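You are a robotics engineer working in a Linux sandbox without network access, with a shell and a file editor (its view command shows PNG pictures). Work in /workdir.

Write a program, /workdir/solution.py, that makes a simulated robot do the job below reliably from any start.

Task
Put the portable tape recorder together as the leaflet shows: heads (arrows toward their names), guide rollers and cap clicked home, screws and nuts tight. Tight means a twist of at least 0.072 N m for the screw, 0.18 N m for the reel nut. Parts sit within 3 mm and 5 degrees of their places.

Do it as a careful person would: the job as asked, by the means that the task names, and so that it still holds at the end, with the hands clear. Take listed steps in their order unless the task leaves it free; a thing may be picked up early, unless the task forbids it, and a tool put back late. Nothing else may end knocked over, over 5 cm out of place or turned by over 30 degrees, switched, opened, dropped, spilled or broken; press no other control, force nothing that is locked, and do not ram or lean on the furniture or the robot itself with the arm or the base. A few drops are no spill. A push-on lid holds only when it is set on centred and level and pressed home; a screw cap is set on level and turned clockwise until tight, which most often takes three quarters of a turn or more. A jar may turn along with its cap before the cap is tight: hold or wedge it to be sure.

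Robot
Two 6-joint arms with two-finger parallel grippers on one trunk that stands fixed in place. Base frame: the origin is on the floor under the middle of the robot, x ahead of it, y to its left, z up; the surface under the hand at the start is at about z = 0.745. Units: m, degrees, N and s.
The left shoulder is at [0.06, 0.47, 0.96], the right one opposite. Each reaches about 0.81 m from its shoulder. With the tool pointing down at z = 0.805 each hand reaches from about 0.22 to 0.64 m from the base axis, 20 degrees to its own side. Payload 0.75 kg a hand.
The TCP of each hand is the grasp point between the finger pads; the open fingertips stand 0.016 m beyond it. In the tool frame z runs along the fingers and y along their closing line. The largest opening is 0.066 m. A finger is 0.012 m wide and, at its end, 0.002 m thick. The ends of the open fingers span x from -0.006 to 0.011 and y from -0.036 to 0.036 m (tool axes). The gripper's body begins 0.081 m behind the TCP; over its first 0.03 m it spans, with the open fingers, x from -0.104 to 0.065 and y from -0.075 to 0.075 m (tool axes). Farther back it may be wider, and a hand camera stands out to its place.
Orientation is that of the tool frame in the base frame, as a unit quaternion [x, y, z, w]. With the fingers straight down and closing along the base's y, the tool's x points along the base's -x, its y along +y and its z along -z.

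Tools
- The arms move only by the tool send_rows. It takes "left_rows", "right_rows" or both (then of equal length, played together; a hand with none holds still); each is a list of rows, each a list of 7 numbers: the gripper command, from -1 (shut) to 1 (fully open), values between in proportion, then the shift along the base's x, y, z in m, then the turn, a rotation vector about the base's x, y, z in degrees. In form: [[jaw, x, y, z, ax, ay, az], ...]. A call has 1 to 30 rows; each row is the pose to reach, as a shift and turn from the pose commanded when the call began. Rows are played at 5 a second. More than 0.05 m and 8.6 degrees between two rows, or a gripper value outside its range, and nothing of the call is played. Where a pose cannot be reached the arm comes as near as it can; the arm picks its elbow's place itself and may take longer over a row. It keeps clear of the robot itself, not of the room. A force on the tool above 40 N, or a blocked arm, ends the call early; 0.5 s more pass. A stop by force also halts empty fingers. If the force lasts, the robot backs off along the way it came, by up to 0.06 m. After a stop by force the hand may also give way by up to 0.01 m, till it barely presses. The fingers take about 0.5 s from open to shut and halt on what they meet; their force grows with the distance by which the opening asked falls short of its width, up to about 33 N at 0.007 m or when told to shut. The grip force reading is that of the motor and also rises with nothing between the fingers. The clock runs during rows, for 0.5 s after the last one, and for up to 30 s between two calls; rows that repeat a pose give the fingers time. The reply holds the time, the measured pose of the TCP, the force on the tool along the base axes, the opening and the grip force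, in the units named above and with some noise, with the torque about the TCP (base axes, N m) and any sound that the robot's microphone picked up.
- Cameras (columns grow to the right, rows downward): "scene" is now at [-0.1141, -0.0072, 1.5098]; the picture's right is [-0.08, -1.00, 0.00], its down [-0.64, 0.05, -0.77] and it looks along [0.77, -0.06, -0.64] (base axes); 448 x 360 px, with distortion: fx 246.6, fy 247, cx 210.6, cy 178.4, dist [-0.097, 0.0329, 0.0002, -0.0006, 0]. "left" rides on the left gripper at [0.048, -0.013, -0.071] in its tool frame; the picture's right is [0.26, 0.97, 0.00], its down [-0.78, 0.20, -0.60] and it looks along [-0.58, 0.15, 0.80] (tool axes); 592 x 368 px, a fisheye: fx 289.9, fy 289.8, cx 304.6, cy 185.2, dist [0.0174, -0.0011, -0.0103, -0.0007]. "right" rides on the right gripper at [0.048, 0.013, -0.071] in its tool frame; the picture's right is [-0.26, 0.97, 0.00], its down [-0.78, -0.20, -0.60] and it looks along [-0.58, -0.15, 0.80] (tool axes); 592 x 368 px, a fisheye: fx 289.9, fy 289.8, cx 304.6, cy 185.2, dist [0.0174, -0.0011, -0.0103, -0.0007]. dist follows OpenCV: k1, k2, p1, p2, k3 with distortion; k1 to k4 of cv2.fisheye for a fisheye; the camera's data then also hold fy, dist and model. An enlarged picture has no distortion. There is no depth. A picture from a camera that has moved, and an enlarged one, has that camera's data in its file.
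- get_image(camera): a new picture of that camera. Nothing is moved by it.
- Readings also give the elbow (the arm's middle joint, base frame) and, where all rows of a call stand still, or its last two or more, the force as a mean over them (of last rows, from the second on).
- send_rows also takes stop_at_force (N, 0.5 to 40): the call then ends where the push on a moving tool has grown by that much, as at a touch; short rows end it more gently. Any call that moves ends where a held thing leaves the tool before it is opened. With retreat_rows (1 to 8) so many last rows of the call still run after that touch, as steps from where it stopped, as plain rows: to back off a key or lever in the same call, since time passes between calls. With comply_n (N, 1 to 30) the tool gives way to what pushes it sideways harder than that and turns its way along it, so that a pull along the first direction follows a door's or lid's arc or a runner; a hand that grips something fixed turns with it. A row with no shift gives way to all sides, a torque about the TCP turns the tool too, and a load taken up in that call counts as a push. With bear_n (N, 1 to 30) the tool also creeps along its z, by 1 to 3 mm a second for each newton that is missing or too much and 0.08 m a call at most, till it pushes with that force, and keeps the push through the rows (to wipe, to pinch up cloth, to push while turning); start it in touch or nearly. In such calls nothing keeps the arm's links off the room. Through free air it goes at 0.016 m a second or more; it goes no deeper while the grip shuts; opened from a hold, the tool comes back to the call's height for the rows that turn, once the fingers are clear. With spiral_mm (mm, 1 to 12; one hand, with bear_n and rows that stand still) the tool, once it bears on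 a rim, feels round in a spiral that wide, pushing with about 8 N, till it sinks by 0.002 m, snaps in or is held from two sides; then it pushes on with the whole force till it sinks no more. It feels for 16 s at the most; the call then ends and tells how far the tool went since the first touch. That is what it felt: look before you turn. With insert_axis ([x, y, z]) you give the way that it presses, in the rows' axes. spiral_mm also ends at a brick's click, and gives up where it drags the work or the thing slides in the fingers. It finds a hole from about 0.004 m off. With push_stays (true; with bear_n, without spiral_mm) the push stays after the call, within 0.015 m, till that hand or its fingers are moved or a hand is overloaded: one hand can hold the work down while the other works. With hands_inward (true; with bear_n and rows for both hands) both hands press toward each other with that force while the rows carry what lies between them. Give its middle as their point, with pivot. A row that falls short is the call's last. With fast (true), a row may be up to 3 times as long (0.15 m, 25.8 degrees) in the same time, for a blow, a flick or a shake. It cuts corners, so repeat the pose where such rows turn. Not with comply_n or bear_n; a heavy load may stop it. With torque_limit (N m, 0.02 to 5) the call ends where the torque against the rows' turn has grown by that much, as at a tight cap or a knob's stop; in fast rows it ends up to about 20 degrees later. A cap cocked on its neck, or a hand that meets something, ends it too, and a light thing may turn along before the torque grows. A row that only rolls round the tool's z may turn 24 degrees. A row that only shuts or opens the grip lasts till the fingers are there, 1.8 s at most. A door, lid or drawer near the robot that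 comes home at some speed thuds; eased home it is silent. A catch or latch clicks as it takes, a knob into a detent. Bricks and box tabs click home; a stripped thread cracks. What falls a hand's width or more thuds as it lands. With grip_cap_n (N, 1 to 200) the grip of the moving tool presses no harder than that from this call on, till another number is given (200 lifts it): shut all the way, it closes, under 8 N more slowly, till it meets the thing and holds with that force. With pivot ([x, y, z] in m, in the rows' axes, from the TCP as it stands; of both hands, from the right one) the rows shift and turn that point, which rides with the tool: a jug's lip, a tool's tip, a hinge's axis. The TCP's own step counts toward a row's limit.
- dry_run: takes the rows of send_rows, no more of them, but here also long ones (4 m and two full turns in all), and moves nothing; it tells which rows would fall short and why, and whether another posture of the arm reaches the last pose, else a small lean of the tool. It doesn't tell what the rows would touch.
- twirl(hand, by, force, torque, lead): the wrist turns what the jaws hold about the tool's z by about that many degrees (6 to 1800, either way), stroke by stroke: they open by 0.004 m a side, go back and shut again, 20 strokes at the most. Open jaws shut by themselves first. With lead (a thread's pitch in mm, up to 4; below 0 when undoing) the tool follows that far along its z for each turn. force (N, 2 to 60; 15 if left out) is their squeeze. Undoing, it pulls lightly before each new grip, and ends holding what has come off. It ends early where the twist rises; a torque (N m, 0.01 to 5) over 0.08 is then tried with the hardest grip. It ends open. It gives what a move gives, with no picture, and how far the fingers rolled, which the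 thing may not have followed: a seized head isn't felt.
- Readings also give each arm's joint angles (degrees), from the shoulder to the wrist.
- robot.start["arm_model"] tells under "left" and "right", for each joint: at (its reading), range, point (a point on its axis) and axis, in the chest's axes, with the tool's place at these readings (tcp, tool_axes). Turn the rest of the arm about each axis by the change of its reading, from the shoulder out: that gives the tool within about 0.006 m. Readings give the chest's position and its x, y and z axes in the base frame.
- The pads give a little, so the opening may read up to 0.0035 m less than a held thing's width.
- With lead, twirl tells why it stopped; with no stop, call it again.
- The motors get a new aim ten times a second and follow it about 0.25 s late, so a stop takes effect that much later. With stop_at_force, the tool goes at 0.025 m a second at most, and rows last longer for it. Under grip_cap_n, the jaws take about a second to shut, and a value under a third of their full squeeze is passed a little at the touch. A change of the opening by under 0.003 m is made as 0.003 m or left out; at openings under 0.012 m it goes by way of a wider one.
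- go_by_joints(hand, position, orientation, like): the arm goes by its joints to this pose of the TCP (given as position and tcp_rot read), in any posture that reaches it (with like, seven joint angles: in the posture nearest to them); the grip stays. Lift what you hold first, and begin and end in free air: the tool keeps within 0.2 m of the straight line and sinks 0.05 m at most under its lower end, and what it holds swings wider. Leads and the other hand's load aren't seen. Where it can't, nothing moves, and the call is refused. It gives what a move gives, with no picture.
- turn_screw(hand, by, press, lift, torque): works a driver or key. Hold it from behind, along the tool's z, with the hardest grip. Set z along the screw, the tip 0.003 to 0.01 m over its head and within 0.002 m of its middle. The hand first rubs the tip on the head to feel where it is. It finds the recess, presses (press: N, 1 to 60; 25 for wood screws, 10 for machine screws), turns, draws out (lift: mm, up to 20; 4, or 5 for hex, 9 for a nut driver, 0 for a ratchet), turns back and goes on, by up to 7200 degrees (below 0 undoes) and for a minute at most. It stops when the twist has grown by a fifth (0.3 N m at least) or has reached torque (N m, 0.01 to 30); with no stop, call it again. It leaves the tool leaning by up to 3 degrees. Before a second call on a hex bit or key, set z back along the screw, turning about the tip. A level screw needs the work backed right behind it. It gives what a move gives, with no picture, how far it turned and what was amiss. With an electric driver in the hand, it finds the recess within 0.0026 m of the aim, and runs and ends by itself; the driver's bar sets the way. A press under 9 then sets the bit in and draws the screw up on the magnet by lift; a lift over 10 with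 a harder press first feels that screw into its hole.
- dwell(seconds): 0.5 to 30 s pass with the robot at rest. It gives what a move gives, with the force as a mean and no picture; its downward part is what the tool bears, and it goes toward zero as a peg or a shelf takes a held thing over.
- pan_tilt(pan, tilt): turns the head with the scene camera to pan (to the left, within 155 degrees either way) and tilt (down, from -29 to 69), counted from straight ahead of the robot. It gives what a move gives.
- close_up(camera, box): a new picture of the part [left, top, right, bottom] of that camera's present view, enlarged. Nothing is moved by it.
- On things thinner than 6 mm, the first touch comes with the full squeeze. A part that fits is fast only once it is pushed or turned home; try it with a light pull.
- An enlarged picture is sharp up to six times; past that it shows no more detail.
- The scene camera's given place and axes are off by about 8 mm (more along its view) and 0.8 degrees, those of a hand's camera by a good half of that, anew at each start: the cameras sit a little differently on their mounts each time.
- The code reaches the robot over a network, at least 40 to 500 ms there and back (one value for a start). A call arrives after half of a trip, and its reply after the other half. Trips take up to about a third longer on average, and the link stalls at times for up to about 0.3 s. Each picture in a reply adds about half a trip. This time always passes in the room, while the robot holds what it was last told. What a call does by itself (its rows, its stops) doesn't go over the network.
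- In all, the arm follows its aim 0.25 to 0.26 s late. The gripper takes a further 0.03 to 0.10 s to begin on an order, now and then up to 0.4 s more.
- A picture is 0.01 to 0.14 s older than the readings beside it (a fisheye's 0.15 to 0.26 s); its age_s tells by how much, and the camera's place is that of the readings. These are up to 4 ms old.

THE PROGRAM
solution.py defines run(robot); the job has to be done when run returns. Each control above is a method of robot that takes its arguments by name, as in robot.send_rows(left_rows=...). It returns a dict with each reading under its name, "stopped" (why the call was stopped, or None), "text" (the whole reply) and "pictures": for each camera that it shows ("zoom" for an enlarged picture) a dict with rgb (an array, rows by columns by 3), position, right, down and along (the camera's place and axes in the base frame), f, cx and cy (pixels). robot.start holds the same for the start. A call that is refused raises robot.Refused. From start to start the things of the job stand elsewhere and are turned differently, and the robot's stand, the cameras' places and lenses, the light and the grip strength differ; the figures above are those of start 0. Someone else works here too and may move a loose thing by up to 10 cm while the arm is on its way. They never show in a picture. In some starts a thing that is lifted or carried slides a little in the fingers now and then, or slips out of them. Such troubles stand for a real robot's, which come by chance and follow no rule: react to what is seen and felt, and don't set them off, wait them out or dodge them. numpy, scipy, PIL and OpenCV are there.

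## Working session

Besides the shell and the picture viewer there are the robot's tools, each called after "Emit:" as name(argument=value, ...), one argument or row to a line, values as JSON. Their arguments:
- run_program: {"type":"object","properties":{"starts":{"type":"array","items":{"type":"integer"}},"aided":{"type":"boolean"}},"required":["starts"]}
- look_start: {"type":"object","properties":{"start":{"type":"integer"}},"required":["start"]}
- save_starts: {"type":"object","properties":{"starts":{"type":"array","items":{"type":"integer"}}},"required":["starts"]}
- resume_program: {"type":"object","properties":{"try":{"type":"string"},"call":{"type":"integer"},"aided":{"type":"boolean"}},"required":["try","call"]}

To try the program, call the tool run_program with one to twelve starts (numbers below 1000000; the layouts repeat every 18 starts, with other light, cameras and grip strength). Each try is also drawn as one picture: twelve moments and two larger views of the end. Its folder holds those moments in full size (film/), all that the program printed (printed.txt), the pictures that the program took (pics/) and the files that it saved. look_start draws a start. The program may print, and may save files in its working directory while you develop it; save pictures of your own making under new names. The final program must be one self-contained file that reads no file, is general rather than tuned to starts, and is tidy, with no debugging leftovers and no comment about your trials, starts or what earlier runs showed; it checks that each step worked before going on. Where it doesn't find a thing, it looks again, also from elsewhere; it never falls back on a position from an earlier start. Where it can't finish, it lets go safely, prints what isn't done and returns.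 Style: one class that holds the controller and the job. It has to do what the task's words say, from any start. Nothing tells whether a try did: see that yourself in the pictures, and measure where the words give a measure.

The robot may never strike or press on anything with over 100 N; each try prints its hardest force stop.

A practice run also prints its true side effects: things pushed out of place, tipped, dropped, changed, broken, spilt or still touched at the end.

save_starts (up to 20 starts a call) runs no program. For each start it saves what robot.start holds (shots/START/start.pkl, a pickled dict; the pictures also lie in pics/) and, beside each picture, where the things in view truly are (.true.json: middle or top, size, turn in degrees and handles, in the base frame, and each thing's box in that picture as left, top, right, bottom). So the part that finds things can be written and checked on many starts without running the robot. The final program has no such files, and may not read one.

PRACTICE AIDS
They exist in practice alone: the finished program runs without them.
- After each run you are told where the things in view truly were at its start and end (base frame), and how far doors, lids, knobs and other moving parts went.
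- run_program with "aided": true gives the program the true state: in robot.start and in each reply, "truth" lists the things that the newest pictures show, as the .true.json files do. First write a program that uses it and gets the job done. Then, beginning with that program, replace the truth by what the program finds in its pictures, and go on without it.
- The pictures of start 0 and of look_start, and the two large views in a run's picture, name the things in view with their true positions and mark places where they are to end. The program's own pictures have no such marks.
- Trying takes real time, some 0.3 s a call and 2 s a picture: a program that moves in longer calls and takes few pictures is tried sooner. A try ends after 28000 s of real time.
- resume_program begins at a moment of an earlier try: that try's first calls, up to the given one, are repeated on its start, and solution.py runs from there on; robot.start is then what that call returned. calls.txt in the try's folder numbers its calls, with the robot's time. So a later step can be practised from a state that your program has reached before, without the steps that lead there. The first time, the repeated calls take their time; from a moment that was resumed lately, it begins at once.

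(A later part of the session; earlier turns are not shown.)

```bash
cd /workdir/dev; cat src/c_vision.py
```

```text
# ---------------------------------------------------------------- fitting shapes to edges
# A view is a pinhole picture with the camera's pose, and with screens: shapes in the world that hide things from it.

def make_view(picture, pose, screens=()):
    return SimpleNamespace(rgb=picture["rgb"], f=picture["f"], centre=np.array([picture["cx"], picture["cy"]]),
                           size=np.array(picture["rgb"].shape[1::-1]), pose=pose, screens=list(screens), maps={})


def camera_pose(picture):
    u, _, v = np.linalg.svd(np.array([picture["right"], picture["down"], picture["along"]], float).T)
    return frame(u @ v, picture["position"])


def project(view, points):
    """Pixels of points in the camera's frame."""
    return points[..., :2] / np.maximum(points[..., 2:], 1e-3) * view.f + view.centre


def pixels(view, points):
    """Pixels of points in the world."""
    return project(view, carry(inv(view.pose), points))


def ground(view, pixel, height):
    """Where the rays through pixels meet a level plane."""
    flat = (np.asarray(pixel, float) - view.centre) / view.f
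    ray = np.concatenate([flat, np.ones_like(flat[..., :1])], -1) @ view.pose[:3, :3].T
    return view.pose[:3, 3] + ray * (height - view.pose[2, 3]) / np.minimum(ray[..., 2:], -1e-3)


def hidden(points, eye, shape):
    gone, rays = np.zeros(len(points), bool), points - eye
    length = np.linalg.norm(rays, axis=1)
    for body in lumps(shape):
        middle = body.points.mean(0)
        miss = (middle - eye) @ (middle - eye) - (rays @ (middle - eye) / length) ** 2
        near = np.flatnonzero(~gone & (miss < ((body.points - middle) ** 2).sum(1).max()))
        if len(near):
            rate = rays[near] @ body.planes[:, :3].T
            share = -(body.planes[:, 3] + 1.5e-4 + body.planes[:, :3] @ eye) / np.where(abs(rate) < 1e-12, 1e-12, rate)
            gone[near] = np.where(rate < 0, share, 0).max(1) < np.where(rate >= 0, share, 1).min(1).clip(max=1)
    return gone


def outline(view, shape, pose, step=5, most=500):
    """Evenly spaced points on a shape's visible edges and their directions, in the shape's frame."""
    edges, local = np.vstack([each.edges for each in shape]), inv(view.pose) @ pose
    eye = inv(local)[:3, 3]
    first, second = (((eye - edges[:, :3]) * edges[:, i:i + 3]).sum(1) > 0 for i in (6, 9))
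    edges = edges[np.where(edges[:, 12] > 0, first | second, first != second)]
    run = edges[:, 3:6] - edges[:, :3]
    cuts = np.ceil(np.linalg.norm(run, axis=1) / (4 * MM)).astype(int).clip(1)
    edge = np.repeat(np.arange(len(edges)), cuts)
    run = (run / cuts[:, None])[edge]
    start = edges[edge, :3] + run * (np.arange(len(edge)) - np.repeat(np.cumsum(cuts) - cuts, cuts))[:, None]
    ends = carry(local, start), carry(local, start + run)
    a, b = (project(view, end) for end in ends)
    shown = (np.minimum(ends[0][:, 2], ends[1][:, 2]) > 0.015) & (abs(a + b - view.size) < view.size + 40).all(1)
    length = np.linalg.norm(b - a, axis=1) * shown
    total = np.cumsum(length)
    if length.sum() < step:
        return np.zeros((0, 3)), np.zeros((0, 3))
    step = max(step, total[-1] / most)
    marks = np.arange(step / 2, total[-1], step)
    at = np.searchsorted(total, marks)
    points = start[at] + run[at] * (1 - (total[at] - marks) / length[at])[:, None]
    seen = (abs(2 * project(view, carry(local, points)) - view.size) < view.size - 8).all(1)
    seen[seen] = ~hidden(points[seen], eye, shape)
    seen[seen] = ~hidden(carry(pose, points[seen]), view.pose[:3, 3], view.screens)
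    return points[seen], unit(run[at][seen])


def tones(view):
    if "tones" not in view.maps:
        view.maps["tones"] = cv2.GaussianBlur(np.sqrt(view.rgb.astype(np.float32) + 6) * 12, (0, 0), 0.8)
    return view.maps["tones"]


def across(view, local, points, directions):
    """The pixels of edge points and the edges' normals in the picture."""
    spots = project(view, carry(local, points))
    along = unit(project(view, carry(local, points + 1e-4 * directions)) - spots)
    return spots, np.c_[-along[:, 1], along[:, 0]]


def slopes(view, local, points, normals):
    """How far (px) each point moves along its normal for a step of the shape."""
    seen = carry(local, points)
    gain = np.c_[normals, -(normals * seen[:, :2]).sum(1) / seen[:, 2]] * (view.f / seen[:, 2:]) @ local[:3, :3]
    return np.c_[gain, np.cross(points, gain)]


def probe(view, spots, normals, reach):
    """The strongest edges along each normal: their offsets (px) and strengths (0 to 1)."""
    steps, along, profiles = np.arange(-reach - 2, reach + 3, dtype=np.float32), normals[:, ::-1] * (1, -1), []
    for aside in (-2, 0, 2):
        grid = ((spots + aside * along)[:, None] + steps[:, None] * normals[:, None]).astype(np.float32)
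        profiles.append(cv2.remap(tones(view), grid, None, cv2.INTER_LINEAR, borderMode=cv2.BORDER_REPLICATE))
    mean = sum(profiles) / 3
    rise = np.sqrt(((mean[:, 2:] - mean[:, :-2]) ** 2).mean(2)) / 2
    skew = np.sqrt(((profiles[2] - profiles[0])[:, 2:-2] ** 2).mean(2)) / 4
    before, here, after = rise[:, :-2], rise[:, 1:-1], rise[:, 2:]
    offsets = steps[2:-2] + (0.5 * (before - after) / np.minimum(before - 2 * here + after, -1e-6)).clip(-1, 1)
    strength = np.maximum(here - 1.5 * skew - 0.4, 0) * ((here > before) & (here >= after))
    best = np.argsort(-strength, 1)[:, :6]
    return np.take_along_axis(offsets, best, 1), np.take_along_axis(strength / (strength + 2), best, 1)


def rivals(spots, normals):
    """For each edge point, the nearest point of a parallel edge on either side: its index, its offset (px) along the
    normal, and whether its own normal runs the same way (1) or not (-1)."""
    along, alike = normals[:, ::-1] * (1, -1), normals @ normals.T
    ahead, aside = (axis @ spots.T - (axis * spots).sum(1)[:, None] for axis in (normals, along))
    abreast = (abs(aside) < 2.1) & (abs(alike) > 0.9) & ~np.eye(len(spots), dtype=bool)
    gaps = np.stack([np.where(abreast & (side * ahead > 0), ahead, side * 1e3) for side in (-1, 1)])
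    index = abs(gaps).argmin(2)
    return index, np.take_along_axis(gaps, index[..., None], 2)[..., 0], np.sign(alike[np.arange(len(spots)), index])


def refine(view, shape, pose, prior, trust, reaches):
    """Pulls a shape's edges onto the picture's, each of which counts only for the nearest of them. The score is the share
    that the picture bears out; either edge of a bevel will do for both."""
    for reach in reaches:
        points, directions = outline(view, shape, pose, 4)
        if len(points) < 8:
            return SimpleNamespace(pose=pose, score=0.0, information=np.zeros((6, 6)), points=0)
        local = inv(view.pose) @ pose
        spots, normals = across(view, local, points, directions)
        offsets, strength = probe(view, spots, normals, reach)
        gain, step, home = slopes(view, local, points, normals), np.zeros(6), apart(pose, prior)
        rows, (rival, gap, sense) = np.arange(len(points)), rivals(spots, normals)

        def claims():
            moves = gain @ step
            miss = offsets - moves[:, None]
            return miss, strength * (abs(miss) <= abs(offsets - (gap + sense * moves[rival])[..., None])).all(0)

        for blur in np.geomspace(reach * 0.6, max(reach * 0.15, 0.8), 7):
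            miss, own = claims()
            likely = own * np.exp(-0.5 * (miss / blur) ** 2)
            best = likely.argmax(1)
            weight = likely[rows, best] / (likely[rows, best] + 0.15) / max(blur, 1.5) ** 2 / 2
            information = gain.T @ (gain * weight[:, None])
            step = step + np.linalg.solve(information + trust, gain.T @ (weight * miss[rows, best]) + trust @ (home - step))
        pose = nudged(pose, step)
    miss, own = claims()
    support = (np.minimum(own / 0.4, 1) * np.exp(-0.5 * (miss / 1.3) ** 2)).max(1)
    bevel = (np.linalg.norm(np.cross(points[rival] - points, directions), axis=2) < 1.5 * MM) & (abs(gap) < 9)
    score = np.maximum(support, (support[rival] * bevel).max(0)).mean()
    return SimpleNamespace(pose=pose, score=score, information=information, points=len(points))


def edge_distances(view):
    """For eight directions, each half-size pixel's distance (px) from the nearest edge of that direction."""
    if "distances" not in view.maps:
        small = cv2.resize(tones(view), None, fx=0.5, fy=0.5, interpolation=cv2.INTER_AREA)
        gx, gy = cv2.Sobel(small, cv2.CV_32F, 1, 0), cv2.Sobel(small, cv2.CV_32F, 0, 1)
        channel = (gx * gx + gy * gy).argmax(2)[..., None]
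        gx, gy = (np.take_along_axis(g, channel, 2)[..., 0] for g in (gx, gy))
        edges = cv2.Canny((gx * 4).astype(np.int16), (gy * 4).astype(np.int16), 45, 90, L2gradient=True) > 0
        sector = np.arctan2(gy, gx) * 8 / np.pi
        view.maps["distances"] = 2 * np.stack([
            cv2.distanceTransform(np.uint8(~edges | (abs(wrapped(sector - k, 8)) > 0.9)), cv2.DIST_L2, 3).clip(max=999)
            for k in range(8)])
    return view.maps["distances"]


def seek(view, shape, pose, covariance, keep):
    """A few likely poses around a guess, by a random search that matches the directions of edges."""
    points, directions = outline(view, shape, pose, 4, 160)
    if len(points) < 8:
        return []
    local, distances, chance = inv(view.pose) @ pose, edge_distances(view), np.random.default_rng(0)
    spots, normals = across(view, local, points, directions)
    sector = np.round(np.arctan2(normals[:, 1], normals[:, 0]) * 8 / np.pi).astype(int) % 8
    root = np.linalg.cholesky(covariance + 1e-14 * np.eye(6))
    gain = np.vstack([slopes(view, local, points, np.tile(axis, (len(points), 1))) @ root for axis in np.eye(2)])
    sway, modes = np.linalg.eigh(gain.T @ gain / len(points))
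    root, sway = root @ modes, np.sqrt(np.maximum(sway, 1e-9))

    def misfit(draws, cap):
        steps = draws @ root.T
        axes = local[:3, :3] @ Rotation.from_rotvec(steps[:, 3:]).as_matrix()
        moved = points.astype(np.float32) @ axes.transpose(0, 2, 1).astype(np.float32)
        cell = ((project(view, moved + carry(local, steps[:, None, :3])) + 0.5) / 2).astype(np.int32)
        inside = cell.clip(0, (distances.shape[2] - 1, distances.shape[1] - 1))
        miss = np.minimum(distances[sector, inside[..., 1], inside[..., 0]] / cap, 1)
        return np.where((cell == inside).all(2), miss, 0.8).mean(1) + 0.004 * (draws ** 2).sum(1)

    cap = np.clip(sway.max() / 2, 3, max(0.3 * np.sqrt(spots.var(0).sum()), 4))
    draws = chance.standard_normal((1000 * keep, 6)) * np.where(sway > 0.7 * cap, 1.3, 0.4)
    for count in (24, 10, keep):
        best = []
        for draw in draws[np.argsort(misfit(draws, cap))[:400]]:
            if len(best) < count and all(np.linalg.norm((draw - other) * sway) > 0.7 * cap for other in best):
                best.append(draw)
        jog = chance.standard_normal((60 * len(best), 6)) * np.minimum(0.3 * cap / sway, 0.7)
        jog[::60] = 0
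        draws, cap = np.repeat(best, 60, 0) + jog, max(0.6 * cap, 3)
    return [nudged(pose, root @ draw) for draw in best]


def fit(view, shape, guess, covariance, keep=4):
    """The pose of a shape near a guess whose uncertainty is given in the shape's own frame."""
    trust = np.linalg.inv(covariance + 1e-12 * np.eye(6))
    starts = [guess] + (seek(view, shape, guess, covariance, keep) if keep else [])
    trials = [refine(view, shape, start, guess, trust, (9, 4)) for start in starts]
    steps = [apart(guess, trial.pose) for trial in trials]
    best = np.argmax([trial.score - 0.004 * step @ trust @ step for trial, step in zip(trials, steps)])
    return refine(view, shape, trials[best].pose, guess, trust, (4, 3))


# ---------------------------------------------------------------- finding things by their colours

def sigmoid(x):
    return 0.5 + 0.5 * np.tanh(x / 2)


def tints(view):
    """Each pixel's lightness, redness and blueness, on a log scale."""
    logs = np.log(cv2.GaussianBlur(view.rgb.astype(np.float32), (0, 0), 1) + 6)
    return np.dstack([logs.mean(2), logs[..., 0] - logs[..., 1], logs[..., 2] - logs[..., 1]])


def mat_tint(view):
    """The tint of the green mat, which all other colours are measured against; None if too little of it shows."""
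    tint = tints(view)[::4, ::4].reshape(-1, 3)
    green = (tint[:, 1] < -0.02) & (tint[:, 2] < 0.08) & (tint[:, 1] + tint[:, 2] < -0.15) & (tint[:, 0] > 3.7)
    return np.median(tint[green], 0) if green.mean() > 0.1 else None


def silhouette(view, shape, margin=0):
    """The pixels that a shape in the world covers."""
    mask = np.zeros(view.size[::-1], np.uint8)
    for body in lumps(shape):
        points = carry(inv(view.pose), body.points)
        if points[:, 2].max() > 0.01:
            points[:, 2] = points[:, 2].clip(0.01)
            cv2.fillConvexPoly(mask, cv2.convexHull(np.int32(project(view, points))), 1)
    return cv2.dilate(mask, np.ones((2 * margin + 1,) * 2, np.uint8)) > 0


def add_paints(view, mat, deck=None):
    """Gives the view a map (0 to 200) of how well each pixel agrees with each paint, and a mask of what is not bare
    ground. The ground is the mat and, where a mask of it is given, the deck."""
    tint = tints(view) - mat.astype(np.float32)
    near = np.float32((np.hypot(tint[..., 1], tint[..., 2]) < 0.07) & (abs(tint[..., 0]) < 0.6))[..., None]
    small = cv2.GaussianBlur(cv2.resize(np.dstack([tint * near, near]), None, fx=1 / 8, fy=1 / 8, interpolation=cv2.INTER_AREA), (0, 0), 6)
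    tint -= cv2.resize(small[..., :3] / (small[..., 3:] + 0.03), tuple(view.size))
    light, red, blue = np.moveaxis(tint, 2, 0)
    green = np.exp(-(np.hypot(red, blue) / 0.08) ** 2)
    bare = np.minimum(green, sigmoid((0.35 - light) / 0.08) * sigmoid((light + 1.1) / 0.1))
    if deck is not None and deck.any():
        away = (tint[deck] - np.median(tint[deck], 0)) / (0.2, 0.06, 0.06)
        bare[deck] = green[deck] = np.exp(-(away ** 2).sum(1))
    rough = sigmoid((cv2.GaussianBlur(abs(light - cv2.GaussianBlur(light, (0, 0), 2)), (0, 0), 1.5) - 0.05) / 0.01)
    grey = np.exp(-(np.hypot(red - 0.15, blue - 0.17) / 0.22) ** 4) * (1 - bare)
    dim, bright = sigmoid((-0.3 - light) / 0.12), sigmoid((light - 0.3) / 0.1)
    yellow = sigmoid((red - blue - 0.3) / 0.06) * sigmoid((-blue - 0.4 * red + 0.05) / 0.06)
    mirror = np.maximum(0.15 + 0.5 * (1 - bare), 0.7 * rough)
    glare = sigmoid((view.rgb[..., 1].astype(np.float32) - 225) / 8)
    paints = {
        "ground": green, "gap": np.maximum(green, 0.5), "white": grey * (0.5 - 0.3 * dim + 0.5 * bright), "deck": grey * (1 - dim),
        "dark": np.maximum(grey * (0.45 + 0.55 * dim) * (1 - 0.7 * bright), 0.6 * dim * green),
        "steel": np.maximum(grey, mirror), "silver": np.maximum(grey * (1 - 0.5 * dim), mirror + 0.15 * green),
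        "gold": np.maximum.reduce([yellow, 0.5 * grey * bright, 0.9 * glare]), "red": sigmoid((red - 0.45) / 0.07) * (1 - yellow),
        "blue": sigmoid((blue - red - 0.45) / 0.08), "slate": np.exp(-(np.hypot(red - 0.09, blue - 0.19) / 0.11) ** 4)}
    view.paints = {name: np.uint8(200 * paint) for name, paint in paints.items()}
    view.stuff = cv2.GaussianBlur(bare * (1 - 0.8 * rough), (0, 0), 1.2) < 0.45
    view.lit_mat, view.light, view.white = (green > 0.5) & (light > -0.6), np.float16(light), grey * bright > 0.5


def blank(view, mask):
    """Takes pixels that are accounted for out of the search."""
    view.stuff = cv2.morphologyEx(np.uint8(view.stuff & ~mask), cv2.MORPH_OPEN, cv2.getStructuringElement(cv2.MORPH_ELLIPSE, (5, 5))) > 0
    for name, paint in view.paints.items():
        paint[mask] = 140 if name == "ground" else 70


def stencils(view, shape, pose, corner, zoom, size):
    """The masks of a shape's paints in a patch of the picture, and of the bare ground around it."""
    local, names, labels = inv(view.pose) @ pose, ["ground"], np.zeros((size, size), np.uint8)
    eye = inv(local)[:3, 3]
    bodies = sorted(lumps(shape), key=lambda body: -np.linalg.norm(body.points.mean(0) - eye))
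    patches = [each for each in shape if each.facing is not None and each.facing @ (eye - each.points[0]) > 0]
    on_top = [body for body in bodies if patches and body.points[:, 2].min() >= patches[0].points[0, 2] - 1e-6]
    for each in bodies + patches + on_top:
        if each.paint:
            names += [each.paint] * (each.paint not in names)
            spots = np.int32((project(view, carry(local, each.points)) - corner) * zoom * 16)
            cv2.fillPoly(labels, [cv2.convexHull(spots) if each.facing is None else spots], names.index(each.paint), shift=4)
    masks = {name: labels == i for i, name in enumerate(names)}
    masks["ground"] &= cv2.dilate(labels, cv2.getStructuringElement(cv2.MORPH_ELLIPSE, (7, 7))) > 0
    weights = {name: mask.sum() ** 0.7 for name, mask in masks.items() if mask.any()}
    total = sum(weights.values())
    return {name: np.float32(masks[name] * (weight / total / masks[name].sum())) for name, weight in weights.items()}


def match(view, thing, poses, reach):
    """Slides each of some poses with one middle over the level within reach (m): the best colour score and pose of each."""
    middle = carry(poses[0], thing.middle)
    depth = carry(inv(view.pose), middle)[2]
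    zoom = min(18 * depth / (view.f * thing.radius) * max(1, thing.radius / 0.04) ** 0.5, 1)
    half = int(1.35 * thing.radius * view.f / depth * zoom) + 5
    slide = int(np.ceil(reach * view.f / depth * zoom))
    corner, side = pixels(view, middle) - half / zoom, 2 * (half + slide) + 1
    warp = np.c_[zoom * np.eye(2), slide - zoom * corner]
    spectra, found, size = {}, [], (fft.next_fast_len(side, True),) * 2
    for pose in poses:
        total = np.zeros((size[0], size[1] // 2 + 1), np.complex64)
        for name, stencil in stencils(view, thing.shape, pose, corner, zoom, 2 * half + 1).items():
            if name not in spectra:
                spectra[name] = fft.rfft2(np.float32(cv2.warpAffine(view.paints[name], warp, (side, side), borderValue=60)) / 200 + 1e-4, size)
            total += spectra[name] * fft.rfft2(stencil, size).conj()
        _, best, _, at = cv2.minMaxLoc(fft.irfft2(total, size)[:2 * slide + 1, :2 * slide + 1].copy())
        there = ground(view, pixels(view, middle) + (np.array(at) - slide) / zoom, middle[2])
        found.append((best, frame(origin=there - middle) @ pose))
    return found


def find(view, thing, rests, place, reach, doubt, keep=0, expected=None):
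    """The best account of a thing in one of some rests within reach of a place; doubt is in mm and degrees."""
    found, results = [], []
    for index, rest in enumerate(rests):
        round_view = thing.period < 90 and abs(rest[2, 2]) > 0.9
        yaws = [0] if round_view else np.arange(0, 360 if thing.period < 90 else thing.period, 15 if thing.radius < 0.07 else 6)
        odd = 0.05 * (index >= thing.usual if expected is None else expected[2, :3] @ rest[2, :3] < 0.97) * (thing.period > 90)
        odd += 0.05 * (index >= len(thing.rests))
        found += [(score - odd, odd, pose) for score, pose in match(view, thing, frame(origin=place) @ turn("z", yaws) @ rest, reach)]
    found.sort(key=lambda each: -each[0])
    for score, odd, pose in found:
        if results and (score < max(found[0][0] - 0.15, 0.45) or len(results) > 13):
            break
        if all(np.linalg.norm(apart(pose, other.pose)[3:]) > 0.2 for other in results):
            middle = frame(origin=carry(pose, thing.middle))
            result = fit(view, thing.shape, pose, seen_from(inv(pose) @ middle, spread(*doubt)), keep)
            result.colour = match(view, thing, [result.pose], 0)[0][0] - odd
            results.append(result)
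    points = max(np.mean([result.points for result in results]), 1)
    return max(results, key=lambda result: result.colour + 0.8 * (result.score - 0.5) * (result.points / points if thing.radius > 0.05 else 1))


def candidates(view, thing, height, count):
    """Places on a level where a thing's main paint shows: so many that stand out, and each lone blob of a fit size."""
    main = max(lumps(thing.shape), key=lambda body: bool(body.paint) * np.ptp(body.points, axis=0).sum()).paint
    paint = np.float32(view.paints["deck" if thing is RECORDER else main] * view.stuff) / 200
    size = thing.scale * MM * view.f / np.linalg.norm(ground(view, view.size / 2, height) - view.pose[:3, 3])
    zoom = min(6 / size, 1)
    inside, around = (cv2.resize(each, None, fx=zoom, fy=zoom, interpolation=cv2.INTER_AREA) for each in (paint, np.float32(view.stuff)))
    contrast = cv2.GaussianBlur(inside, (0, 0), 0.6 * size * zoom) - 0.8 * cv2.GaussianBlur(around, (0, 0), 1.5 * size * zoom)
    _, blobs, stats, middles = cv2.connectedComponentsWithStats(np.uint8(view.stuff))
    areas, painted = stats[:, cv2.CC_STAT_AREA], np.bincount(blobs.ravel(), paint.ravel())
    spots = list(middles[(areas > 0.5 * size ** 2) & (areas < 9 * size ** 2) & (painted > 0.2 * areas)])
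    for _ in range(count):
        _, peak, _, at = cv2.minMaxLoc(contrast)
        cv2.circle(contrast, at, int(1.5 * size * zoom), 0, -1)
        if peak > 0.03 and all(np.linalg.norm(spot - np.array(at) / zoom) > 0.6 * size for spot in spots):
            spots.append((np.array(at) + 0.5) / zoom)
    return [np.r_[ground(view, spot, height + thing.rests[0][2, 3] + 5 * MM)[:2], height] for spot in spots]


def stitch(tiles, f=1200):
    """One picture from enlargements that a resting camera took."""
    corners = np.array([(np.array([(0, 0), tile["rgb"].shape[1::-1]]) - (tile["cx"], tile["cy"])) * f / tile["f"] for tile in tiles])
    low, size = corners[:, 0].min(0), np.ptp(corners, axis=(0, 1)).astype(int)
    total = np.zeros((size[1], size[0], 4), np.float32)
    for tile, corner in zip(tiles, corners[:, 0]):
        weight = np.minimum.outer(*(np.minimum(np.arange(n), np.arange(n)[::-1]) for n in tile["rgb"].shape[:2]))
        weight = weight.clip(0.01, 20)[..., None]
        layer = np.dstack([tile["rgb"] * weight, weight]).astype(np.float32)
        total += cv2.warpAffine(layer, np.c_[np.eye(2) * f / tile["f"], corner - low], tuple(size))
    return dict(tiles[0], rgb=np.uint8(total[..., :3] / total[..., 3:].clip(1e-6)), f=f, cx=-low[0], cy=-low[1])


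def table_mask(view):
    """The pixels of the table top, with what lies on it."""
    bare = cv2.morphologyEx(np.uint8(view.lit_mat), cv2.MORPH_OPEN, np.ones((9, 9), np.uint8))
    _, labels, stats, _ = cv2.connectedComponentsWithStats(bare)
    areas = stats[1:, cv2.CC_STAT_AREA]
    large = np.isin(labels, 1 + np.flatnonzero(areas > 0.1 * areas.max()))
    hull = cv2.fillConvexPoly(np.zeros_like(bare), cv2.convexHull(cv2.findNonZero(np.uint8(large))), 1)
    return cv2.erode(hull, np.ones((7, 7), np.uint8)) > 0


def overhead(view, mask):
    """A mask of pixels on the table's level as a mask of the cells of a relief."""
    square = np.float32([(200, 500), (600, 500), (600, 1000), (200, 1000)])
    spots = pixels(view, np.c_[square * MM + MAP_CORNER, np.full(4, TABLE)])
    return cv2.warpPerspective(np.uint8(mask), cv2.getPerspectiveTransform(np.float32(spots), square[:, ::-1].copy()), MAP_SIZE[::-1]) > 0


def floor_of(view, table):
    """The relief of what is left in a view when all known things are blanked, and the mask of its bare cells."""
    floor = np.full(MAP_SIZE, TABLE, np.float32)
    for mask, least, height in ((view.light > -0.25, 7, 0.02), (view.white, 35, 0.2)):
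        floor[cv2.morphologyEx(np.uint8(overhead(view, view.stuff & mask)), cv2.MORPH_OPEN, np.ones((least, least), np.uint8)) > 0] = TABLE + height
    mat = overhead(view, table)
    beside = cv2.distanceTransform(np.uint8(~mat), cv2.DIST_L2, 3) * (np.arange(MAP_SIZE[1]) < mat.any(0).argmax() + 20)
    for distance, height in SIDE_TABLE:
        floor[beside > distance] = height
    trunk = floor[:int((TRUNK_FRONT - MAP_CORNER[0]) / MM)]
    np.maximum(trunk, TRUNK_TOP, out=trunk)
    return floor, mat & (floor < TABLE + MM)


def closed_side(view, pose):
    """The cover's pose the right way round, told by the crisp lower edge of its closed side; None if neither side shows."""
    eye = carry(inv(pose), view.pose[:3, 3])
    pose = pose @ turn("z", 180 * (eye[1] < 0))
    hem = level(np.c_[np.linspace(-60, 60, 40), np.full(40, 16.5)], 0)
    spots, normals = across(view, inv(view.pose) @ pose, hem, np.eye(3)[0])
    shown = ~hidden(carry(pose, hem), view.pose[:3, 3], view.screens) & (abs(2 * spots - view.size) < view.size - 30).all(1)
    if shown.sum() < 12 or abs(eye[1]) - hem[0, 1] < 0.18 * eye[2]:
        return None
    grid = np.float32(spots[shown, None] + np.arange(-9, 10)[:, None] * normals[shown, None])
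    profile = cv2.remap(tones(view), grid, None, cv2.INTER_LINEAR).mean(2)
    rise = abs(np.median(profile[:, 2:] - profile[:, :-2], 0))
    crisp = (rise[4:-4] - 2 * np.maximum(rise[:-8], rise[8:])).max() > 4
    return pose @ turn("z", 180 * (not crisp))


def wrong_shade(view, name, pose):
    """How surely (0 to 1) a head is too light to be the black one, or too dark to be the silver one."""
    sense = {"erase head": 1, "record head": -1}.get(name)
    body = silhouette(view, placed(THINGS[name].shape[:1], pose))
    return sigmoid(sense * (np.percentile(np.float32(view.light[body]), 25) + 0.68) / 0.12) if sense and body.any() else 0


def find_recorder(view):
    places = candidates(view, RECORDER, TABLE, 3)
    found = [find(view, RECORDER, RECORDER.rests, place, 0.12, (8, 2), 4) for place in places]
    return max(found, key=lambda result: result.colour + result.score, default=None)


def find_things(view, wanted, height, refuted=()):
    """The likeliest poses for a list of kinds' names. Large things and clear cases are settled first, and blanked."""
    things, missing, taken, tried = THINGS, list(wanted), [], {}
    large = sorted((name for name in things if things[name].radius > 0.025), key=lambda name: -things[name].radius)
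    small = sorted(set(things) - set(large), key=lambda name: (things[name].period, name))
    rounds = [([name], 1.25) for name in large] + [(large, 0.95)] + [([name], 1.27) for name in small] + [(small, 1.1), (small, 0.85)]
    for names, least in rounds:
        options, thorough = [], least < 1
        _, blobs, stats, _ = cv2.connectedComponentsWithStats(np.uint8(view.stuff))
        for name in (name for name in names if name in missing):
            thing = things[name]
            for place in candidates(view, thing, height, missing.count(name) + 3 * thorough):
                key = (name, thorough, *(place / 0.003).round())
                if key not in tried:
                    rests = thing.rests + thing.perches if thorough else thing.rests[:thing.usual]
                    tried[key] = find(view, thing, rests, place, 0.8 * thing.radius, ((2, 2, 1), (0.4, 0.4, 6)))
                result = tried[key]
                mask = silhouette(view, placed(lumps(thing.shape), result.pose), 3)
                labels, counts = np.unique(blobs[mask & view.stuff], return_counts=True)
                share = counts.sum() / max(stats[labels, cv2.CC_STAT_AREA].sum(), 1)
                doubted = sum(other == name and np.linalg.norm(spot - result.pose[:3, 3]) < thing.radius for other, spot in refuted)
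                result.merit = result.colour + 0.4 * result.score + 0.3 * share - 0.15 * doubted
                result.merit -= 0.3 * wrong_shade(view, name, result.pose)
                options += [(name, result, mask)] * int(result.merit > least)
        for name, result, mask in sorted(options, key=lambda option: -option[1].merit):
            if name in missing and view.stuff[mask].mean() > 0.3:
                missing.remove(name)
                taken.append((name, result))
                view.stuff &= ~silhouette(view, placed(lumps(things[name].shape), result.pose), 11 if name in large else 5)
                blank(view, mask)
    return taken
```

```bash
cd /workdir/dev; cat harness.py exp8.py full.py sub.py; cat /tmp/st.py; cat t_surv.py
```

```text
"""dev only: logging wrappers round the program"""
import os,traceback,builtins,resource
from dbg import *
START=int(os.getcwd().split('start')[-1]) if 'start' in os.getcwd() else -1
F=open('log.txt','w') if START>=0 else sys.stdout
CALLS=[];N=[0];A=[None];FITS=[];VIEW=[None];LIMIT=dict(time=9e9,mishaps=99);MIS=[];TRUTH=[[]]
class Enough(Exception): pass
def say(*a):
    t=A[0].reply.get('time_s',0) if A[0] else 0
    print('%6.0f'%t,*[round(float(x),2) if isinstance(x,(float,np.floating)) else x.round(1) if isinstance(x,np.ndarray) and abs(x).max()>1 else x for x in a],file=F,flush=True)
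def mmdeg(s): return (np.array(s)*[1e3,1e3,1e3,57.3,57.3,57.3]).round(1)
def save(im,tag):
    N[0]+=1;n=f'v{N[0]:03d}_{tag}.jpg'.replace(' ','_');cv2.imwrite(n,im[...,::-1],[1,85]);return n
def wrap(name,before=None,after=None,cls=None):
    cls=cls or main.Assembler;f=getattr(cls,name)
    def g(*a,**k):
        c=before(*a,**k) if before else None
        r=f(*a,**k)
        if after: after(c,r,*a,**k)
        return r
    setattr(cls,name,g)
def flush():
    v=VIEW[0]
    if v is not None: save(v.im,getattr(v,'hand','head'));VIEW[0]=None
def keep(v,s,**k):
    pickle.dump(dict(jpg=cv2.imencode('.jpg',v.rgb[...,::-1],[1,98,cv2.IMWRITE_JPEG_SAMPLING_FACTOR,cv2.IMWRITE_JPEG_SAMPLING_FACTOR_444])[1],f=v.f,cx=v.centre[0],cy=v.centre[1],pose=v.pose,mats=s.mats,truth=TRUTH[0],things=[(t.name,t.pose,t.seat and SEATS_ID[id(t.seat)]+1,t is s.held,t.done) for t in s.things],**k),open('v%03d.pkl'%(N[0]+1),'wb'))
SEATS_ID={id(x):i for i,x in enumerate(SEATS)}
def _look(c,v,s,*a,**k):
    flush();v.im=(np.sqrt(v.rgb/255)*255).astype(np.uint8);VIEW[0]=v;say('look',v.hand,'-> v%03d'%(N[0]+1));del FITS[:]
    keep(v,s,tool=s.tool(v.hand),gap=s.gap(v.hand),rec=s.recorder())
def _over(c,v,s):
    flush();v.im=(np.sqrt(v.rgb/255)*255).astype(np.uint8);say('overview',v.size,'-> v%03d'%(N[0]+1));keep(v,s,err=s.head_error);N[0]+=1;v.n=N[0]
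def _spot(c,r,s,v): say('  spot',FITS[-1][0].score,r[:3,3]*1e3,yaw_of(r));draw(v,RECORDER.shape,r,v.im)
def _list(c,r,s,v,first):
    for t in s.things:
        draw(v,t.kind.shape,s.pose_of(t),v.im,(0,255,0) if t.seat else (255,0,0));cv2.putText(v.im,t.name[:6],tuple(np.int32(pixels(v,s.pose_of(t)[:3,3])+(15,-15)).tolist()),0,.6,(255,255,0),2)
    cv2.imwrite('v%03d_head.jpg'%v.n,v.im[...,::-1]);cv2.imwrite('v%03d_floor.png'%v.n,np.uint8(np.dstack([(s.reliefs()[0]-TABLE).clip(0,.08)*3000,(s.floor>TABLE+MM)*128,s.bare*90]))[::-2,::-2])
    say('SURVEY',len(s.things),'rec',s.recorder()[:3,3]*1e3,yaw_of(s.recorder()),'err',np.degrees(s.errors[0:6]),np.degrees(s.errors[12:18]),mmdeg(s.errors[30:]),'cpu',time.process_time(),'MB',resource.getrusage(0).ru_maxrss//1000)
def _things(c,r,v,wanted,height,*a): say('  things',height,' '.join(f'{n[:2]+n[-3:]}:{f.merit:.2f}' for n,f in r))
_fit=main.fit
def fit_(view,shape,guess,cov,keep=4):
    t=time.process_time();r=_fit(view,shape,guess,cov,keep);FITS.append((r,mmdeg(apart(guess,r.pose)),time.process_time()-t));return r
main.fit=fit_
def _n(*a,**k): return len(FITS)
def _obs(c,r,s,view,shape,predict,least):
    f,d,t=max(FITS[c:],key=lambda f:f[0].score);say('  rec' if len(shape)>5 else '  fingers',r,' '.join('%.2f'%f[0].score for f in FITS[c:]),f.points,d)
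    draw(view,shape,view.pose@predict(s.errors),VIEW[0].im,(255,0,0) if r else (255,0,255),9)
_sr=main.Assembler.sight_resting
def sight_resting(s,view,thing):
    c,n=thing.pose.copy(),len(FITS)
    try: r=_sr(s,view,thing);return r
    except Mishap: r='NO';raise
    finally:
        fs=[f[0] for f in FITS[n:] if hasattr(f[0],'colour')];f=min(fs,key=lambda f:np.linalg.norm(f.pose[:3,3]-thing.pose[:3,3])) if r!='NO' else max(fs,key=lambda f:f.colour+.8*f.score)
        say('  rest',thing.name,r,f.colour,f.score,'moved',(carry(f.pose,thing.kind.middle)-carry(c,thing.kind.middle))*1e3,'at',carry(f.pose,thing.kind.middle)*1e3,'tilt',tilt_of(f.pose));draw(view,thing.kind.shape,f.pose,view.im,(0,255,0),9)
def _held0(s,view,*a): return s.held.pose.copy(),len(FITS)
def _held(c,r,s,view,*a):
    h=s.held;g=h.kind.holds[0][:3,3];c,n=c
    say('  held',' '.join('%.2f'%f[0].score for f in FITS[n:]),'grip at',carry(h.pose,g)*1e3,'slid',(carry(h.pose,g)-carry(c,g))*1e3,np.degrees(rotvec(h.pose[:3,:3]@c[:3,:3].T)).round(1),'gap',s.gap(view.hand));draw(view,h.kind.shape,s.tool(view.hand)@h.pose,view.im,(0,255,0),9)
def _send0(s,hand,*a,**k):
    if s.reply['time_s']>LIMIT['time']: raise Enough
    return s.arms[hand].aim.copy(),s.joints(hand)
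def _send(c,r,s,hand,aims,gaps=None,**k):
    CALLS.append(dict(hand=hand,aim0=c[0],q0=c[1],aim=aims[-1],n=len(aims),q=s.joints(hand),lead=s.arms[hand].rising.copy(),F=s.reply[hand+'_ft_force'],M=s.reply[hand+'_moment'],t=s.reply['time_s'],w=s.gap(hand),stopped=r,caller=[sys._getframe(i).f_code.co_name for i in range(2,7)]))
    if r: say('  !!',r[:130],CALLS[-1]['caller'])
def _settle0(s,*a,**k): return len(CALLS)
def _settle(c,r,s,hand,goal,within,*a,**k): say('  settle',len(CALLS)-c,'calls, miss',s.tip_miss(hand,goal).round(1),'of',within,'Fz',s.reply[hand+'_ft_force'][2])
def _take0(s,thing,leg): say('TAKE',thing.name,leg.hand,'lean',leg.lean,'cost',leg.cost,'rise',leg.rise,'last',leg.last,'end',leg.end[:3,3]*1e3,round(yaw_of(leg.end)),round(tilt_of(leg.end)),'tilts',round(180-tilt_of(leg.start@leg.hold@leaning(0,leg.lean))),round(180-tilt_of(leg.end@leg.hold@leaning(0,leg.lean))),'cpu',time.process_time())
def _grip0(s,hand,gap):
    if gap==0 and VIEW[0] is not None and len(FITS)==1 and not hasattr(FITS[0][0],'colour') and s.leg: say('  second',FITS[0][0].score,FITS[0][1]);draw(VIEW[0],THINGS[s.leg.name].shape,FITS[0][0].pose,VIEW[0].im,(0,255,0),9)
def _grip(c,r,s,hand,gap,**k): say('  grip',gap,'->',s.gap(hand),s.reply[hand+'_gripper_force'])
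CUR=[None]
def off(s,hand):
    P=inv(s.recorder())@s.tool(hand)@(s.held.pose if s.held else TIP);return (P[:3,3]-CUR[0].pose[:3,3])*1e3,round(float(tilt_of(P)),1)
def _follow(c,r,s,hand,tools,gaps=None,pushes=0):
    who=sys._getframe(2).f_code.co_name
    if who in('slide','press','swing','set_home'): say('   ',who,len(tools),'push',round(float(np.max(pushes))),*off(s,hand),'F',np.round(s.reply[hand+'_ft_force']))
    if who=='tighten':
        t=s.tool(hand);say('    wind %.3f %.3f'%(s.twist_on(hand,CUR[0]),np.dot(s.reply[hand+'_moment'],-t[:3,2])),'lag',np.degrees(s.arms[hand].aim-s.joints(hand)).round(2),'gap',s.gap(hand),'h',s.height_of(s.thing_on(CUR[0])),'F',np.round(s.reply[hand+'_ft_force']))
def _creep(c,r,s,hand,goal,*a):
    if sys._getframe(2).f_code.co_name!='settle': say('    creep',r,*off(s,hand),'F',np.round(s.reply[hand+'_ft_force']))
def _measure(c,r,s,view,t):
    f=min(FITS[c:],key=lambda f:np.linalg.norm(f[0].pose-s.pose_of(t)))[0] if r else max(FITS[c:],key=lambda f:f[0].score)[0];rec=[x for x in TRUTH[0] if 'tape' in x['name']]
    near=[x for x in TRUTH[0] if x['name']==t.name and np.linalg.norm(np.array(x['centre'])-(s.recorder()@t.seat.pose)[:3,3])<.05]
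    say('  MEASURE',t.name,r,f.score,((t.pose-t.seat.pose)[:3,3]*1e3).round(1),'yaw',yaw_of(t.pose),'tilt',tilt_of(t.pose),'truth',[(round((x['centre'][2]-TABLE-DECK-t.seat.pose[2,3]-t.kind.middle[2])*1e3,1),float(wrapped(x['yaw']-rec[0]['yaw'])) if rec else None,x.get('tilt')) for x in near])
    draw(view,t.kind.shape,f.pose,view.im,(0,255,0) if r else (255,0,255),9)
def _adv0(s,seat): CUR[0]=seat;say('=====',seat.name,SEATS_ID[id(seat)],'finish' if s.thing_on(seat) else 'insert');dump(s)
def _stroke(c,r,s,t,pose,pen): say('STROKE',r.hand,r.by,'cost',r.cost,'tilt',180-tilt_of(pose@r.grasp))
def tell(*a):
    say('MISHAP' if sys.exc_info()[0] else 'PRINT',*a);builtins.print(*a)
    if sys.exc_info()[0]:
        say('   in',[f.name for f in traceback.extract_tb(sys.exc_info()[2]) if f.name!='g'] if sys.exc_info()[0] is Mishap else traceback.format_exc());MIS.append(a[0].split(':')[0])
        if MIS.count(MIS[-1])>=LIMIT['mishaps']: raise Enough
def install():
    main.Assembler.sight_resting=sight_resting;main.print=tell;wrap('find_things',None,_things,main)
    for n,b,a in (('look',None,_look),('overview',None,_over),('spot_recorder',None,_spot),('list_things',None,_list),('observe',_n,_obs),('sight_held',_held0,_held),('send',_send0,_send),('settle',_settle0,_settle),('take',_take0,None),('grip',_grip0,_grip),('follow',None,_follow),('creep',None,_creep),('measure',_n,_measure),('advance',_adv0,None),('plan_stroke',None,_stroke)): wrap(n,b,a)
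class Counting:
    def __init__(s,robot): s.r=robot;s.n=0;s.start=robot.start;s.Refused=getattr(robot,'Refused',KeyError)
    def __getattr__(s,name):
        f=getattr(s.r,name)
        def g(**k):
            try: r=f(**k)
            except s.Refused as e: say('  REFUSED',name,str(e)[:200]);raise
            s.n+=1
            if r.get('truth') and r.get('pictures'): TRUTH[0]=r['truth']
            if name in('send_rows','go_by_joints'):
                extra=[l[:170] for l in r.get('text','').split('\n') if l and not l.startswith(('time_s','left_','right_','chest','head pan','left joints allow','right joints allow','stopped in','stops so far','truth'))]
                if extra: say('  ##',s.n,extra)
            return r
        return g
def dump(s):
    d={k:v for k,v in s.__dict__.items() if k not in('robot','floor','bare','reply','things','held','offered')};d['bare']=cv2.imencode('.png',np.uint8(s.bare))[1];d['floor']=cv2.imencode('.png',np.uint8(((s.floor-TABLE)*1e3).round().clip(0,255)))[1]
    d['things']=[dict(t.__dict__,kind=None,seat=t.seat and SEATS_ID[id(t.seat)]+1) for t in s.things]
    pickle.dump(d,open('state%04d.pkl'%s.robot.n,'wb'));say('state at call',s.robot.n)
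def restore(s,path):
    d=pickle.load(open(path,'rb'));s.__dict__.update(d);s.bare=cv2.imdecode(d['bare'],0)>0;s.floor=np.float32(cv2.imdecode(d['floor'],0)*MM+TABLE);s.held=s.offered=None
    if hasattr(s,'robot'): s.robot.n=int(path[-8:-4])
    s.things=[SimpleNamespace(**dict(t,kind=THINGS[t['name']],seat=t['seat'] and SEATS[t['seat']-1])) for t in d['things']]
def guarded(job):
    def run(robot):
        install();robot=Counting(robot);s=A[0]=main.Assembler(robot)
        try: job(s)
        except Enough: say('ENOUGH')
        except Exception: say('CRASH',traceback.format_exc())
        flush();pickle.dump(CALLS,open('calls.pkl','wb'));say('END',sum(t.done for t in s.things),'done; mishaps',len(MIS),'cpu',time.process_time(),'MB',resource.getrusage(0).ru_maxrss//1000)
    return run
def only(indices): main.LEAFLET=[x for x in ([s for s in step if SEATS_ID[id(s)] in indices] for step in LEAFLET) if x]
from harness import *
def job(s):
    LIMIT.update(time=800,mishaps=3)
    only({0:[0,1,2,3],1:[3,4,5],2:[6,7,8,9,10],3:[12,14,16]}[START//18%4]);s.run()
run=guarded(job)
from harness import *
def job(s):
    LIMIT.update(time=4200,mishaps=5);s.run()
run=guarded(job)
"""usage: from sub import sub; sub('e_robot', old, new)"""
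import glob,os
def sub(name,old,new,count=1):
    p=glob.glob(f'/workdir/dev/src/{name}*.py')[0] if '/' not in name else name
    s=open(p).read();assert s.count(old)>=1,('missing',old[:70]);assert count!=1 or s.count(old)==1,('many',old[:70])
    open(p,'w').write(s.replace(old,new))
def cut(name,start,end,new):
    p=glob.glob(f'/workdir/dev/src/{name}*.py')[0] if '/' not in name else name
    s=open(p).read();a=s.index(start);b=s.index(end,a+1) if end else len(s);open(p,'w').write(s[:a]+new+s[b:])
def build(): os.system('python3 /workdir/dev/build.py')
import sys;sys.path.insert(0,'/workdir/dev')
from dbg import *
for d in sys.argv[1:]:
    for c in pickle.load(open(f'/workdir/runs/{d}/calls.pkl','rb')):
        if c['stopped']:
            T=tool_at(c['hand'],c['q']);A=tool_at(c['hand'],c['aim']);print(d[4:],round(c['t']),c['hand'][0],'at',(T[:3,3]*1e3).round(),'z',T[:3,2],'x',T[:3,0],'aim',(A[:3,3]*1e3).round(),'q',np.degrees(c['q']).round(),'F',np.round(c['F']))
from dbg import *
def head_view(tag):
    d=pickle.load(open(f'/tmp/hv/{tag}.pkl','rb'));v=make_view(d,d['pose']);add_paints(v,mat_tint(v));v.table=table_mask(v);blank(v,~v.table)
    blank(v,silhouette(v,placed(lumps(RECORDER.shape),d['R']),3));v.R=d['R'];v.s=d['s'];return v
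TAGS=sorted(f[8:-4] for f in glob.glob('/tmp/hv/[ab]*.pkl'))
if __name__=='__main__':
  k,n=map(int,sys.argv[1:3])
  for tag in (sys.argv[3:] or TAGS)[k::n]:
    v=head_view(tag);T=truth_of(v.s);t0=time.process_time();found=find_things(v,[x.name for x in SEATS]+list(CLUTTER),TABLE);out=[]
    for n,f in found:
        k=THINGS[n];c=carry(f.pose,k.middle);t=min([t for t in T if t['name']==n],key=lambda t:np.linalg.norm(c[:2]-t['centre'][:2]),default=None)
        e=np.linalg.norm(c[:2]-t['centre'][:2])*1e3 if t else 0
        if e>7 and n in KINDS and (sum(x['name']==n for x in T)==sum(x.name==n for x in SEATS)) or f.merit<1.12: out.append(f'{n}:{f.merit:.2f}/{e:.0f}')
        if n=='head cover' and t and abs(wrapped(yaw_of(f.pose)-t['yaw']))>20: out.append('COVER REVERSED')
    print(tag,len(found),'%.0fs'%(time.process_time()-t0),*out,flush=True)
    pickle.dump(dict(found=[(n,f.pose,f.merit) for n,f in found]),open(f'/tmp/hv/r_{tag}.pkl','wb'))
```

```bash
cd /workdir/runs; ls -d 026*; grep -E "=====|press|slide|held|snap|MEASURE|MISHAP|creep|TAKE" 026_start0/log.txt | cut -c1-190 | head -120
```

```text
026_start0
026_start14
026_start19
026_start2
026_start24
026_start29
026_start3
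026_start43
026_start48
026_start5
026_start62
026_start67
    71 ===== erase head 0 insert
    71 TAKE erase head left lean -95 cost 4.19 rise 0.0 last False end [414.5 122.6 754. ] -33 90 tilts 5 5 cpu 32.74
   120   held 0.79 grip at [ 2.4 -0.  14.3] slid [-0.22 -0.01  0.39] [0.  0.1 0.2] gap 16.8
   126 TAKE erase head right lean -40 cost 1.68 rise 0.0 last True end [530.1 -58.4 822.7] -91 0 tilts 50 40 cpu 34.11
   159   held 0.86 grip at [ 2.   0.  16.2] slid [-0.9  0.   2.4] [ 0.3 -2.   0.7] gap 16.6
   167   held 0.79 grip at [ 2.1 -0.  16.3] slid [ 0.02 -0.04  0.06] [0.1 0.1 0.3] gap 16.8
   180     creep False [1.1 0.1 6.8] 0.2 F [ 7.  2. -1.]
   183     creep False [0.7 0.1 6.7] 0.3 F [ 4. -2.  0.]
   184   held 0.81 grip at [ 2.1 -0.1 16.5] slid [ 0.02 -0.07  0.19] [ 0.   3.2 -0. ] gap 16.8
   190     press 3 push 10 [0.7 0.3 2.7] 0.3 F [-2. -3. 13.]
   192     press 3 push 14 [0.6 0.4 2. ] 0.5 F [ 0. -2. 18.]
   192   ## 136 ['heard: snap']
   193     press 3 push 18 [ 0.4  0.3 -1.2] 0.5 F [ 1.  0. 18.]
   194     press 2 push 0 [ 0.3  0.1 -1.3] 0.6 F [-4. -3.  3.]
   198   MEASURE erase head True 0.91 [-0.2 -0.4 -2.9] yaw -0.02 tilt 0.22 truth [(np.float64(1.3), -1.0, 1)]
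   198 ===== erase head 0 finish
   198 ===== record head 1 insert
   198 TAKE record head left lean -100 cost 4.23 rise 0.0 last False end [414.5 122.6 754. ] -33 90 tilts 10 10 cpu 37.19
   237   held 0.78 grip at [ 1.8 -0.1 15.5] slid [-0.94 -0.09  0.92] [ 0.3  1.6 -0.3] gap 16.6
   242 TAKE record head right lean -40 cost 1.67 rise 0.0 last True end [528.6 -93.  822.6] -91 0 tilts 50 40 cpu 38.57
   276   held 0.85 grip at [ 2.4 -0.  16.4] slid [-1.3 -0.   2.9] [-0.9 -1.9 -0.7] gap 16.6
   280   held 0.83 grip at [ 2.3 -0.  16.6] slid [-0.07  0.    0.22] [-0.4  0.1  0.1] gap 16.6
   287     creep False [-0.   1.7  6.9] 0.7 F [-0. -1.  2.]
   288     creep True [-0.2 -0.1  6.9] 0.7 F [-3. -2. -0.]
   289   held 0.81 grip at [ 2.3 -0.1 16.7] slid [-0.01 -0.03  0.11] [-0.3 -0.1  0.1] gap 16.6
   290     press 3 push 10 [0.4 0.4 4.3] 0.5 F [1. 2. 9.]
   292     press 3 push 14 [0.1 0.6 3.5] 0.7 F [-2. -1. 16.]
   293     press 3 push 18 [0.3 0.8 2.5] 0.7 F [-0.  0. 19.]
   294     press 3 push 22 [0.3 0.8 2.2] 0.8 F [ 2.  1. 23.]
   296     press 3 push 26 [0.4 0.6 1.3] 0.9 F [-1.  1. 25.]
   297     press 2 push 0 [0.1 0.2 1.3] 1.0 F [-6. -2.  2.]
   297   held 0.79 grip at [ 2.6 -0.1 16.2] slid [ 0.36 -0.02 -0.53] [-0.3 -0.2  0.2] gap 16.6
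   299     press 3 push 10 [0.5 0.5 1.5] 1.1 F [ 4.  1. 14.]
   300     press 3 push 15 [0.6 0.5 1.4] 1.3 F [ 3.  2. 16.]
   301     press 3 push 20 [0.7 0.5 1.4] 1.5 F [ 0.  1. 19.]
   303     press 3 push 25 [0.8 0.7 1.4] 1.7 F [ 3.  3. 25.]
   303   ## 231 ['heard: snap']
   304     press 3 push 30 [ 0.9  0.8 -1.7] 1.6 F [ 7.  5. 29.]
   305     press 2 push 0 [ 0.6  0.4 -1.4] 1.8 F [-0.  1.  2.]
   309   MEASURE record head True 0.83 [ 0.3  0.2 -0.8] yaw -1.01 tilt 2.28 truth [(np.float64(2.3), -2.0, 4)]
   309 ===== record head 1 finish
   309 ===== playback head 2 insert
   309 TAKE playback head right lean -50 cost 2.37 rise 0.0 last True end [ 528.  -127.   822.7] -91 0 tilts 40 50 cpu 41.12
   345   held 0.76 grip at [ 1.2 -0.2 15.4] slid [-2.  -0.2  2.2] [ 0.1 -2.7 -0.4] gap 16.6
   348   held 0.80 grip at [ 1.2 -0.1 15.6] slid [0.01 0.07 0.1 ] [-0.2  0.2 -0. ] gap 16.6
   355     creep True [ 0.4 -0.3  7.9] 0.4 F [-1. -0.  2.]
   357     creep True [ 0.4 -0.2  6.8] 0.7 F [-2.  1.  1.]
   358   held 0.71 grip at [ 1.2 -0.1 15.8] slid [ 0.   -0.01  0.26] [-0.2  1.  -0.2] gap 16.6
   362     press 3 push 10 [0.7 0.6 3.7] 0.2 F [-2. -2. 10.]
   363     press 3 push 14 [0.7 0.4 2.5] 0.3 F [-0. -2. 16.]
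   364     press 3 push 18 [0.8 0.4 2.1] 0.4 F [ 1.  0. 18.]
   365     press 3 push 22 [0.8 0.5 1.6] 0.6 F [-2. -0. 23.]
   366     press 3 push 26 [0.8 0.5 1.2] 0.6 F [ 3.  0. 25.]
   368     press 2 push 0 [0.7 0.2 1.3] 0.6 F [-5. -0. -0.]
   368   held 0.74 grip at [ 1.6 -0.1 16.4] slid [0.41 0.06 0.61] [-1.2  3.1  0.2] gap 16.6
   381     press 3 push 10 [-0.7  0.2  2. ] 0.5 F [ 0.  2. 14.]
   382     press 3 push 15 [-0.7  0.3  2. ] 0.7 F [ 0.  3. 19.]
   384     press 3 push 20 [-0.7  0.3  1.8] 1.2 F [-1.  2. 22.]
   385     press 3 push 25 [-0.5  0.5  1.2] 1.2 F [ 6.  5. 25.]
   385   ## 308 ['heard: snap']
   386     press 3 push 30 [-0.4  0.  -2. ] 1.2 F [ 6.  6. 29.]
   387     press 2 push 0 [-0.6 -0.1 -1.7] 1.2 F [3. 4. 4.]
   391   MEASURE playback head True 0.79 [-0.3 -0.  -1.3] yaw 0.56 tilt 0.75 truth [(np.float64(1.3), 0.0, 2)]
   391 ===== playback head 2 finish
   391 ===== head cover 3 insert
   391 TAKE head cover right lean 20 cost 1.13 rise 0.0 last True end [528.5 -93.5 814.7] -91 0 tilts 20 20 cpu 45.26
   419   held 0.90 grip at [ 2.1 -0.   9.4] slid [-0.8 -0.  -1.4] [0.4 0.9 0.4] gap 32.6
   422   held 0.91 grip at [ 2.1 -0.   9.4] slid [ 0.01  0.01 -0.02] [-0.  0.  0.] gap 32.6
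   436     creep False [-0.7  0.4 32.7] 0.8 F [ 4.  1. -0.]
   439     creep False [ 0.2 -0.2 29.4] 0.5 F [-7. -4. -0.]
   440     slide 3 push 0 [ 0.2  1.7 28.1] 0.5 F [-2. -2.  4.]
   444     slide 17 push 3 [ 0.7 -3.7 19.9] 0.8 F [-2. -1.  2.]
   445     slide 3 push 0 [-0.7  0.1 13.7] 0.1 F [1. 1. 1.]
   447     slide 3 push 0 [-0.8  0.2  8.2] 0.1 F [1. 1. 2.]
   448     slide 3 push 0 [-1.5  0.6  4.9] 0.4 F [2. 1. 5.]
   449     slide 3 push 0 [-1.1  0.8  3.5] 0.4 F [0. 1. 5.]
   450     slide 3 push 6 [-1.5  0.2  1.9] 0.3 F [-2.  0.  8.]
   451     slide 3 push 0 [-2.1  0.1  0.8] 0.4 F [-4. -2.  5.]
   455   MEASURE head cover True 0.98 [2.2 0.1 1.7] yaw 0.38 tilt 0.26 truth [(np.float64(0.5), 0.0, 0)]
   455 ===== head cover 3 finish
```

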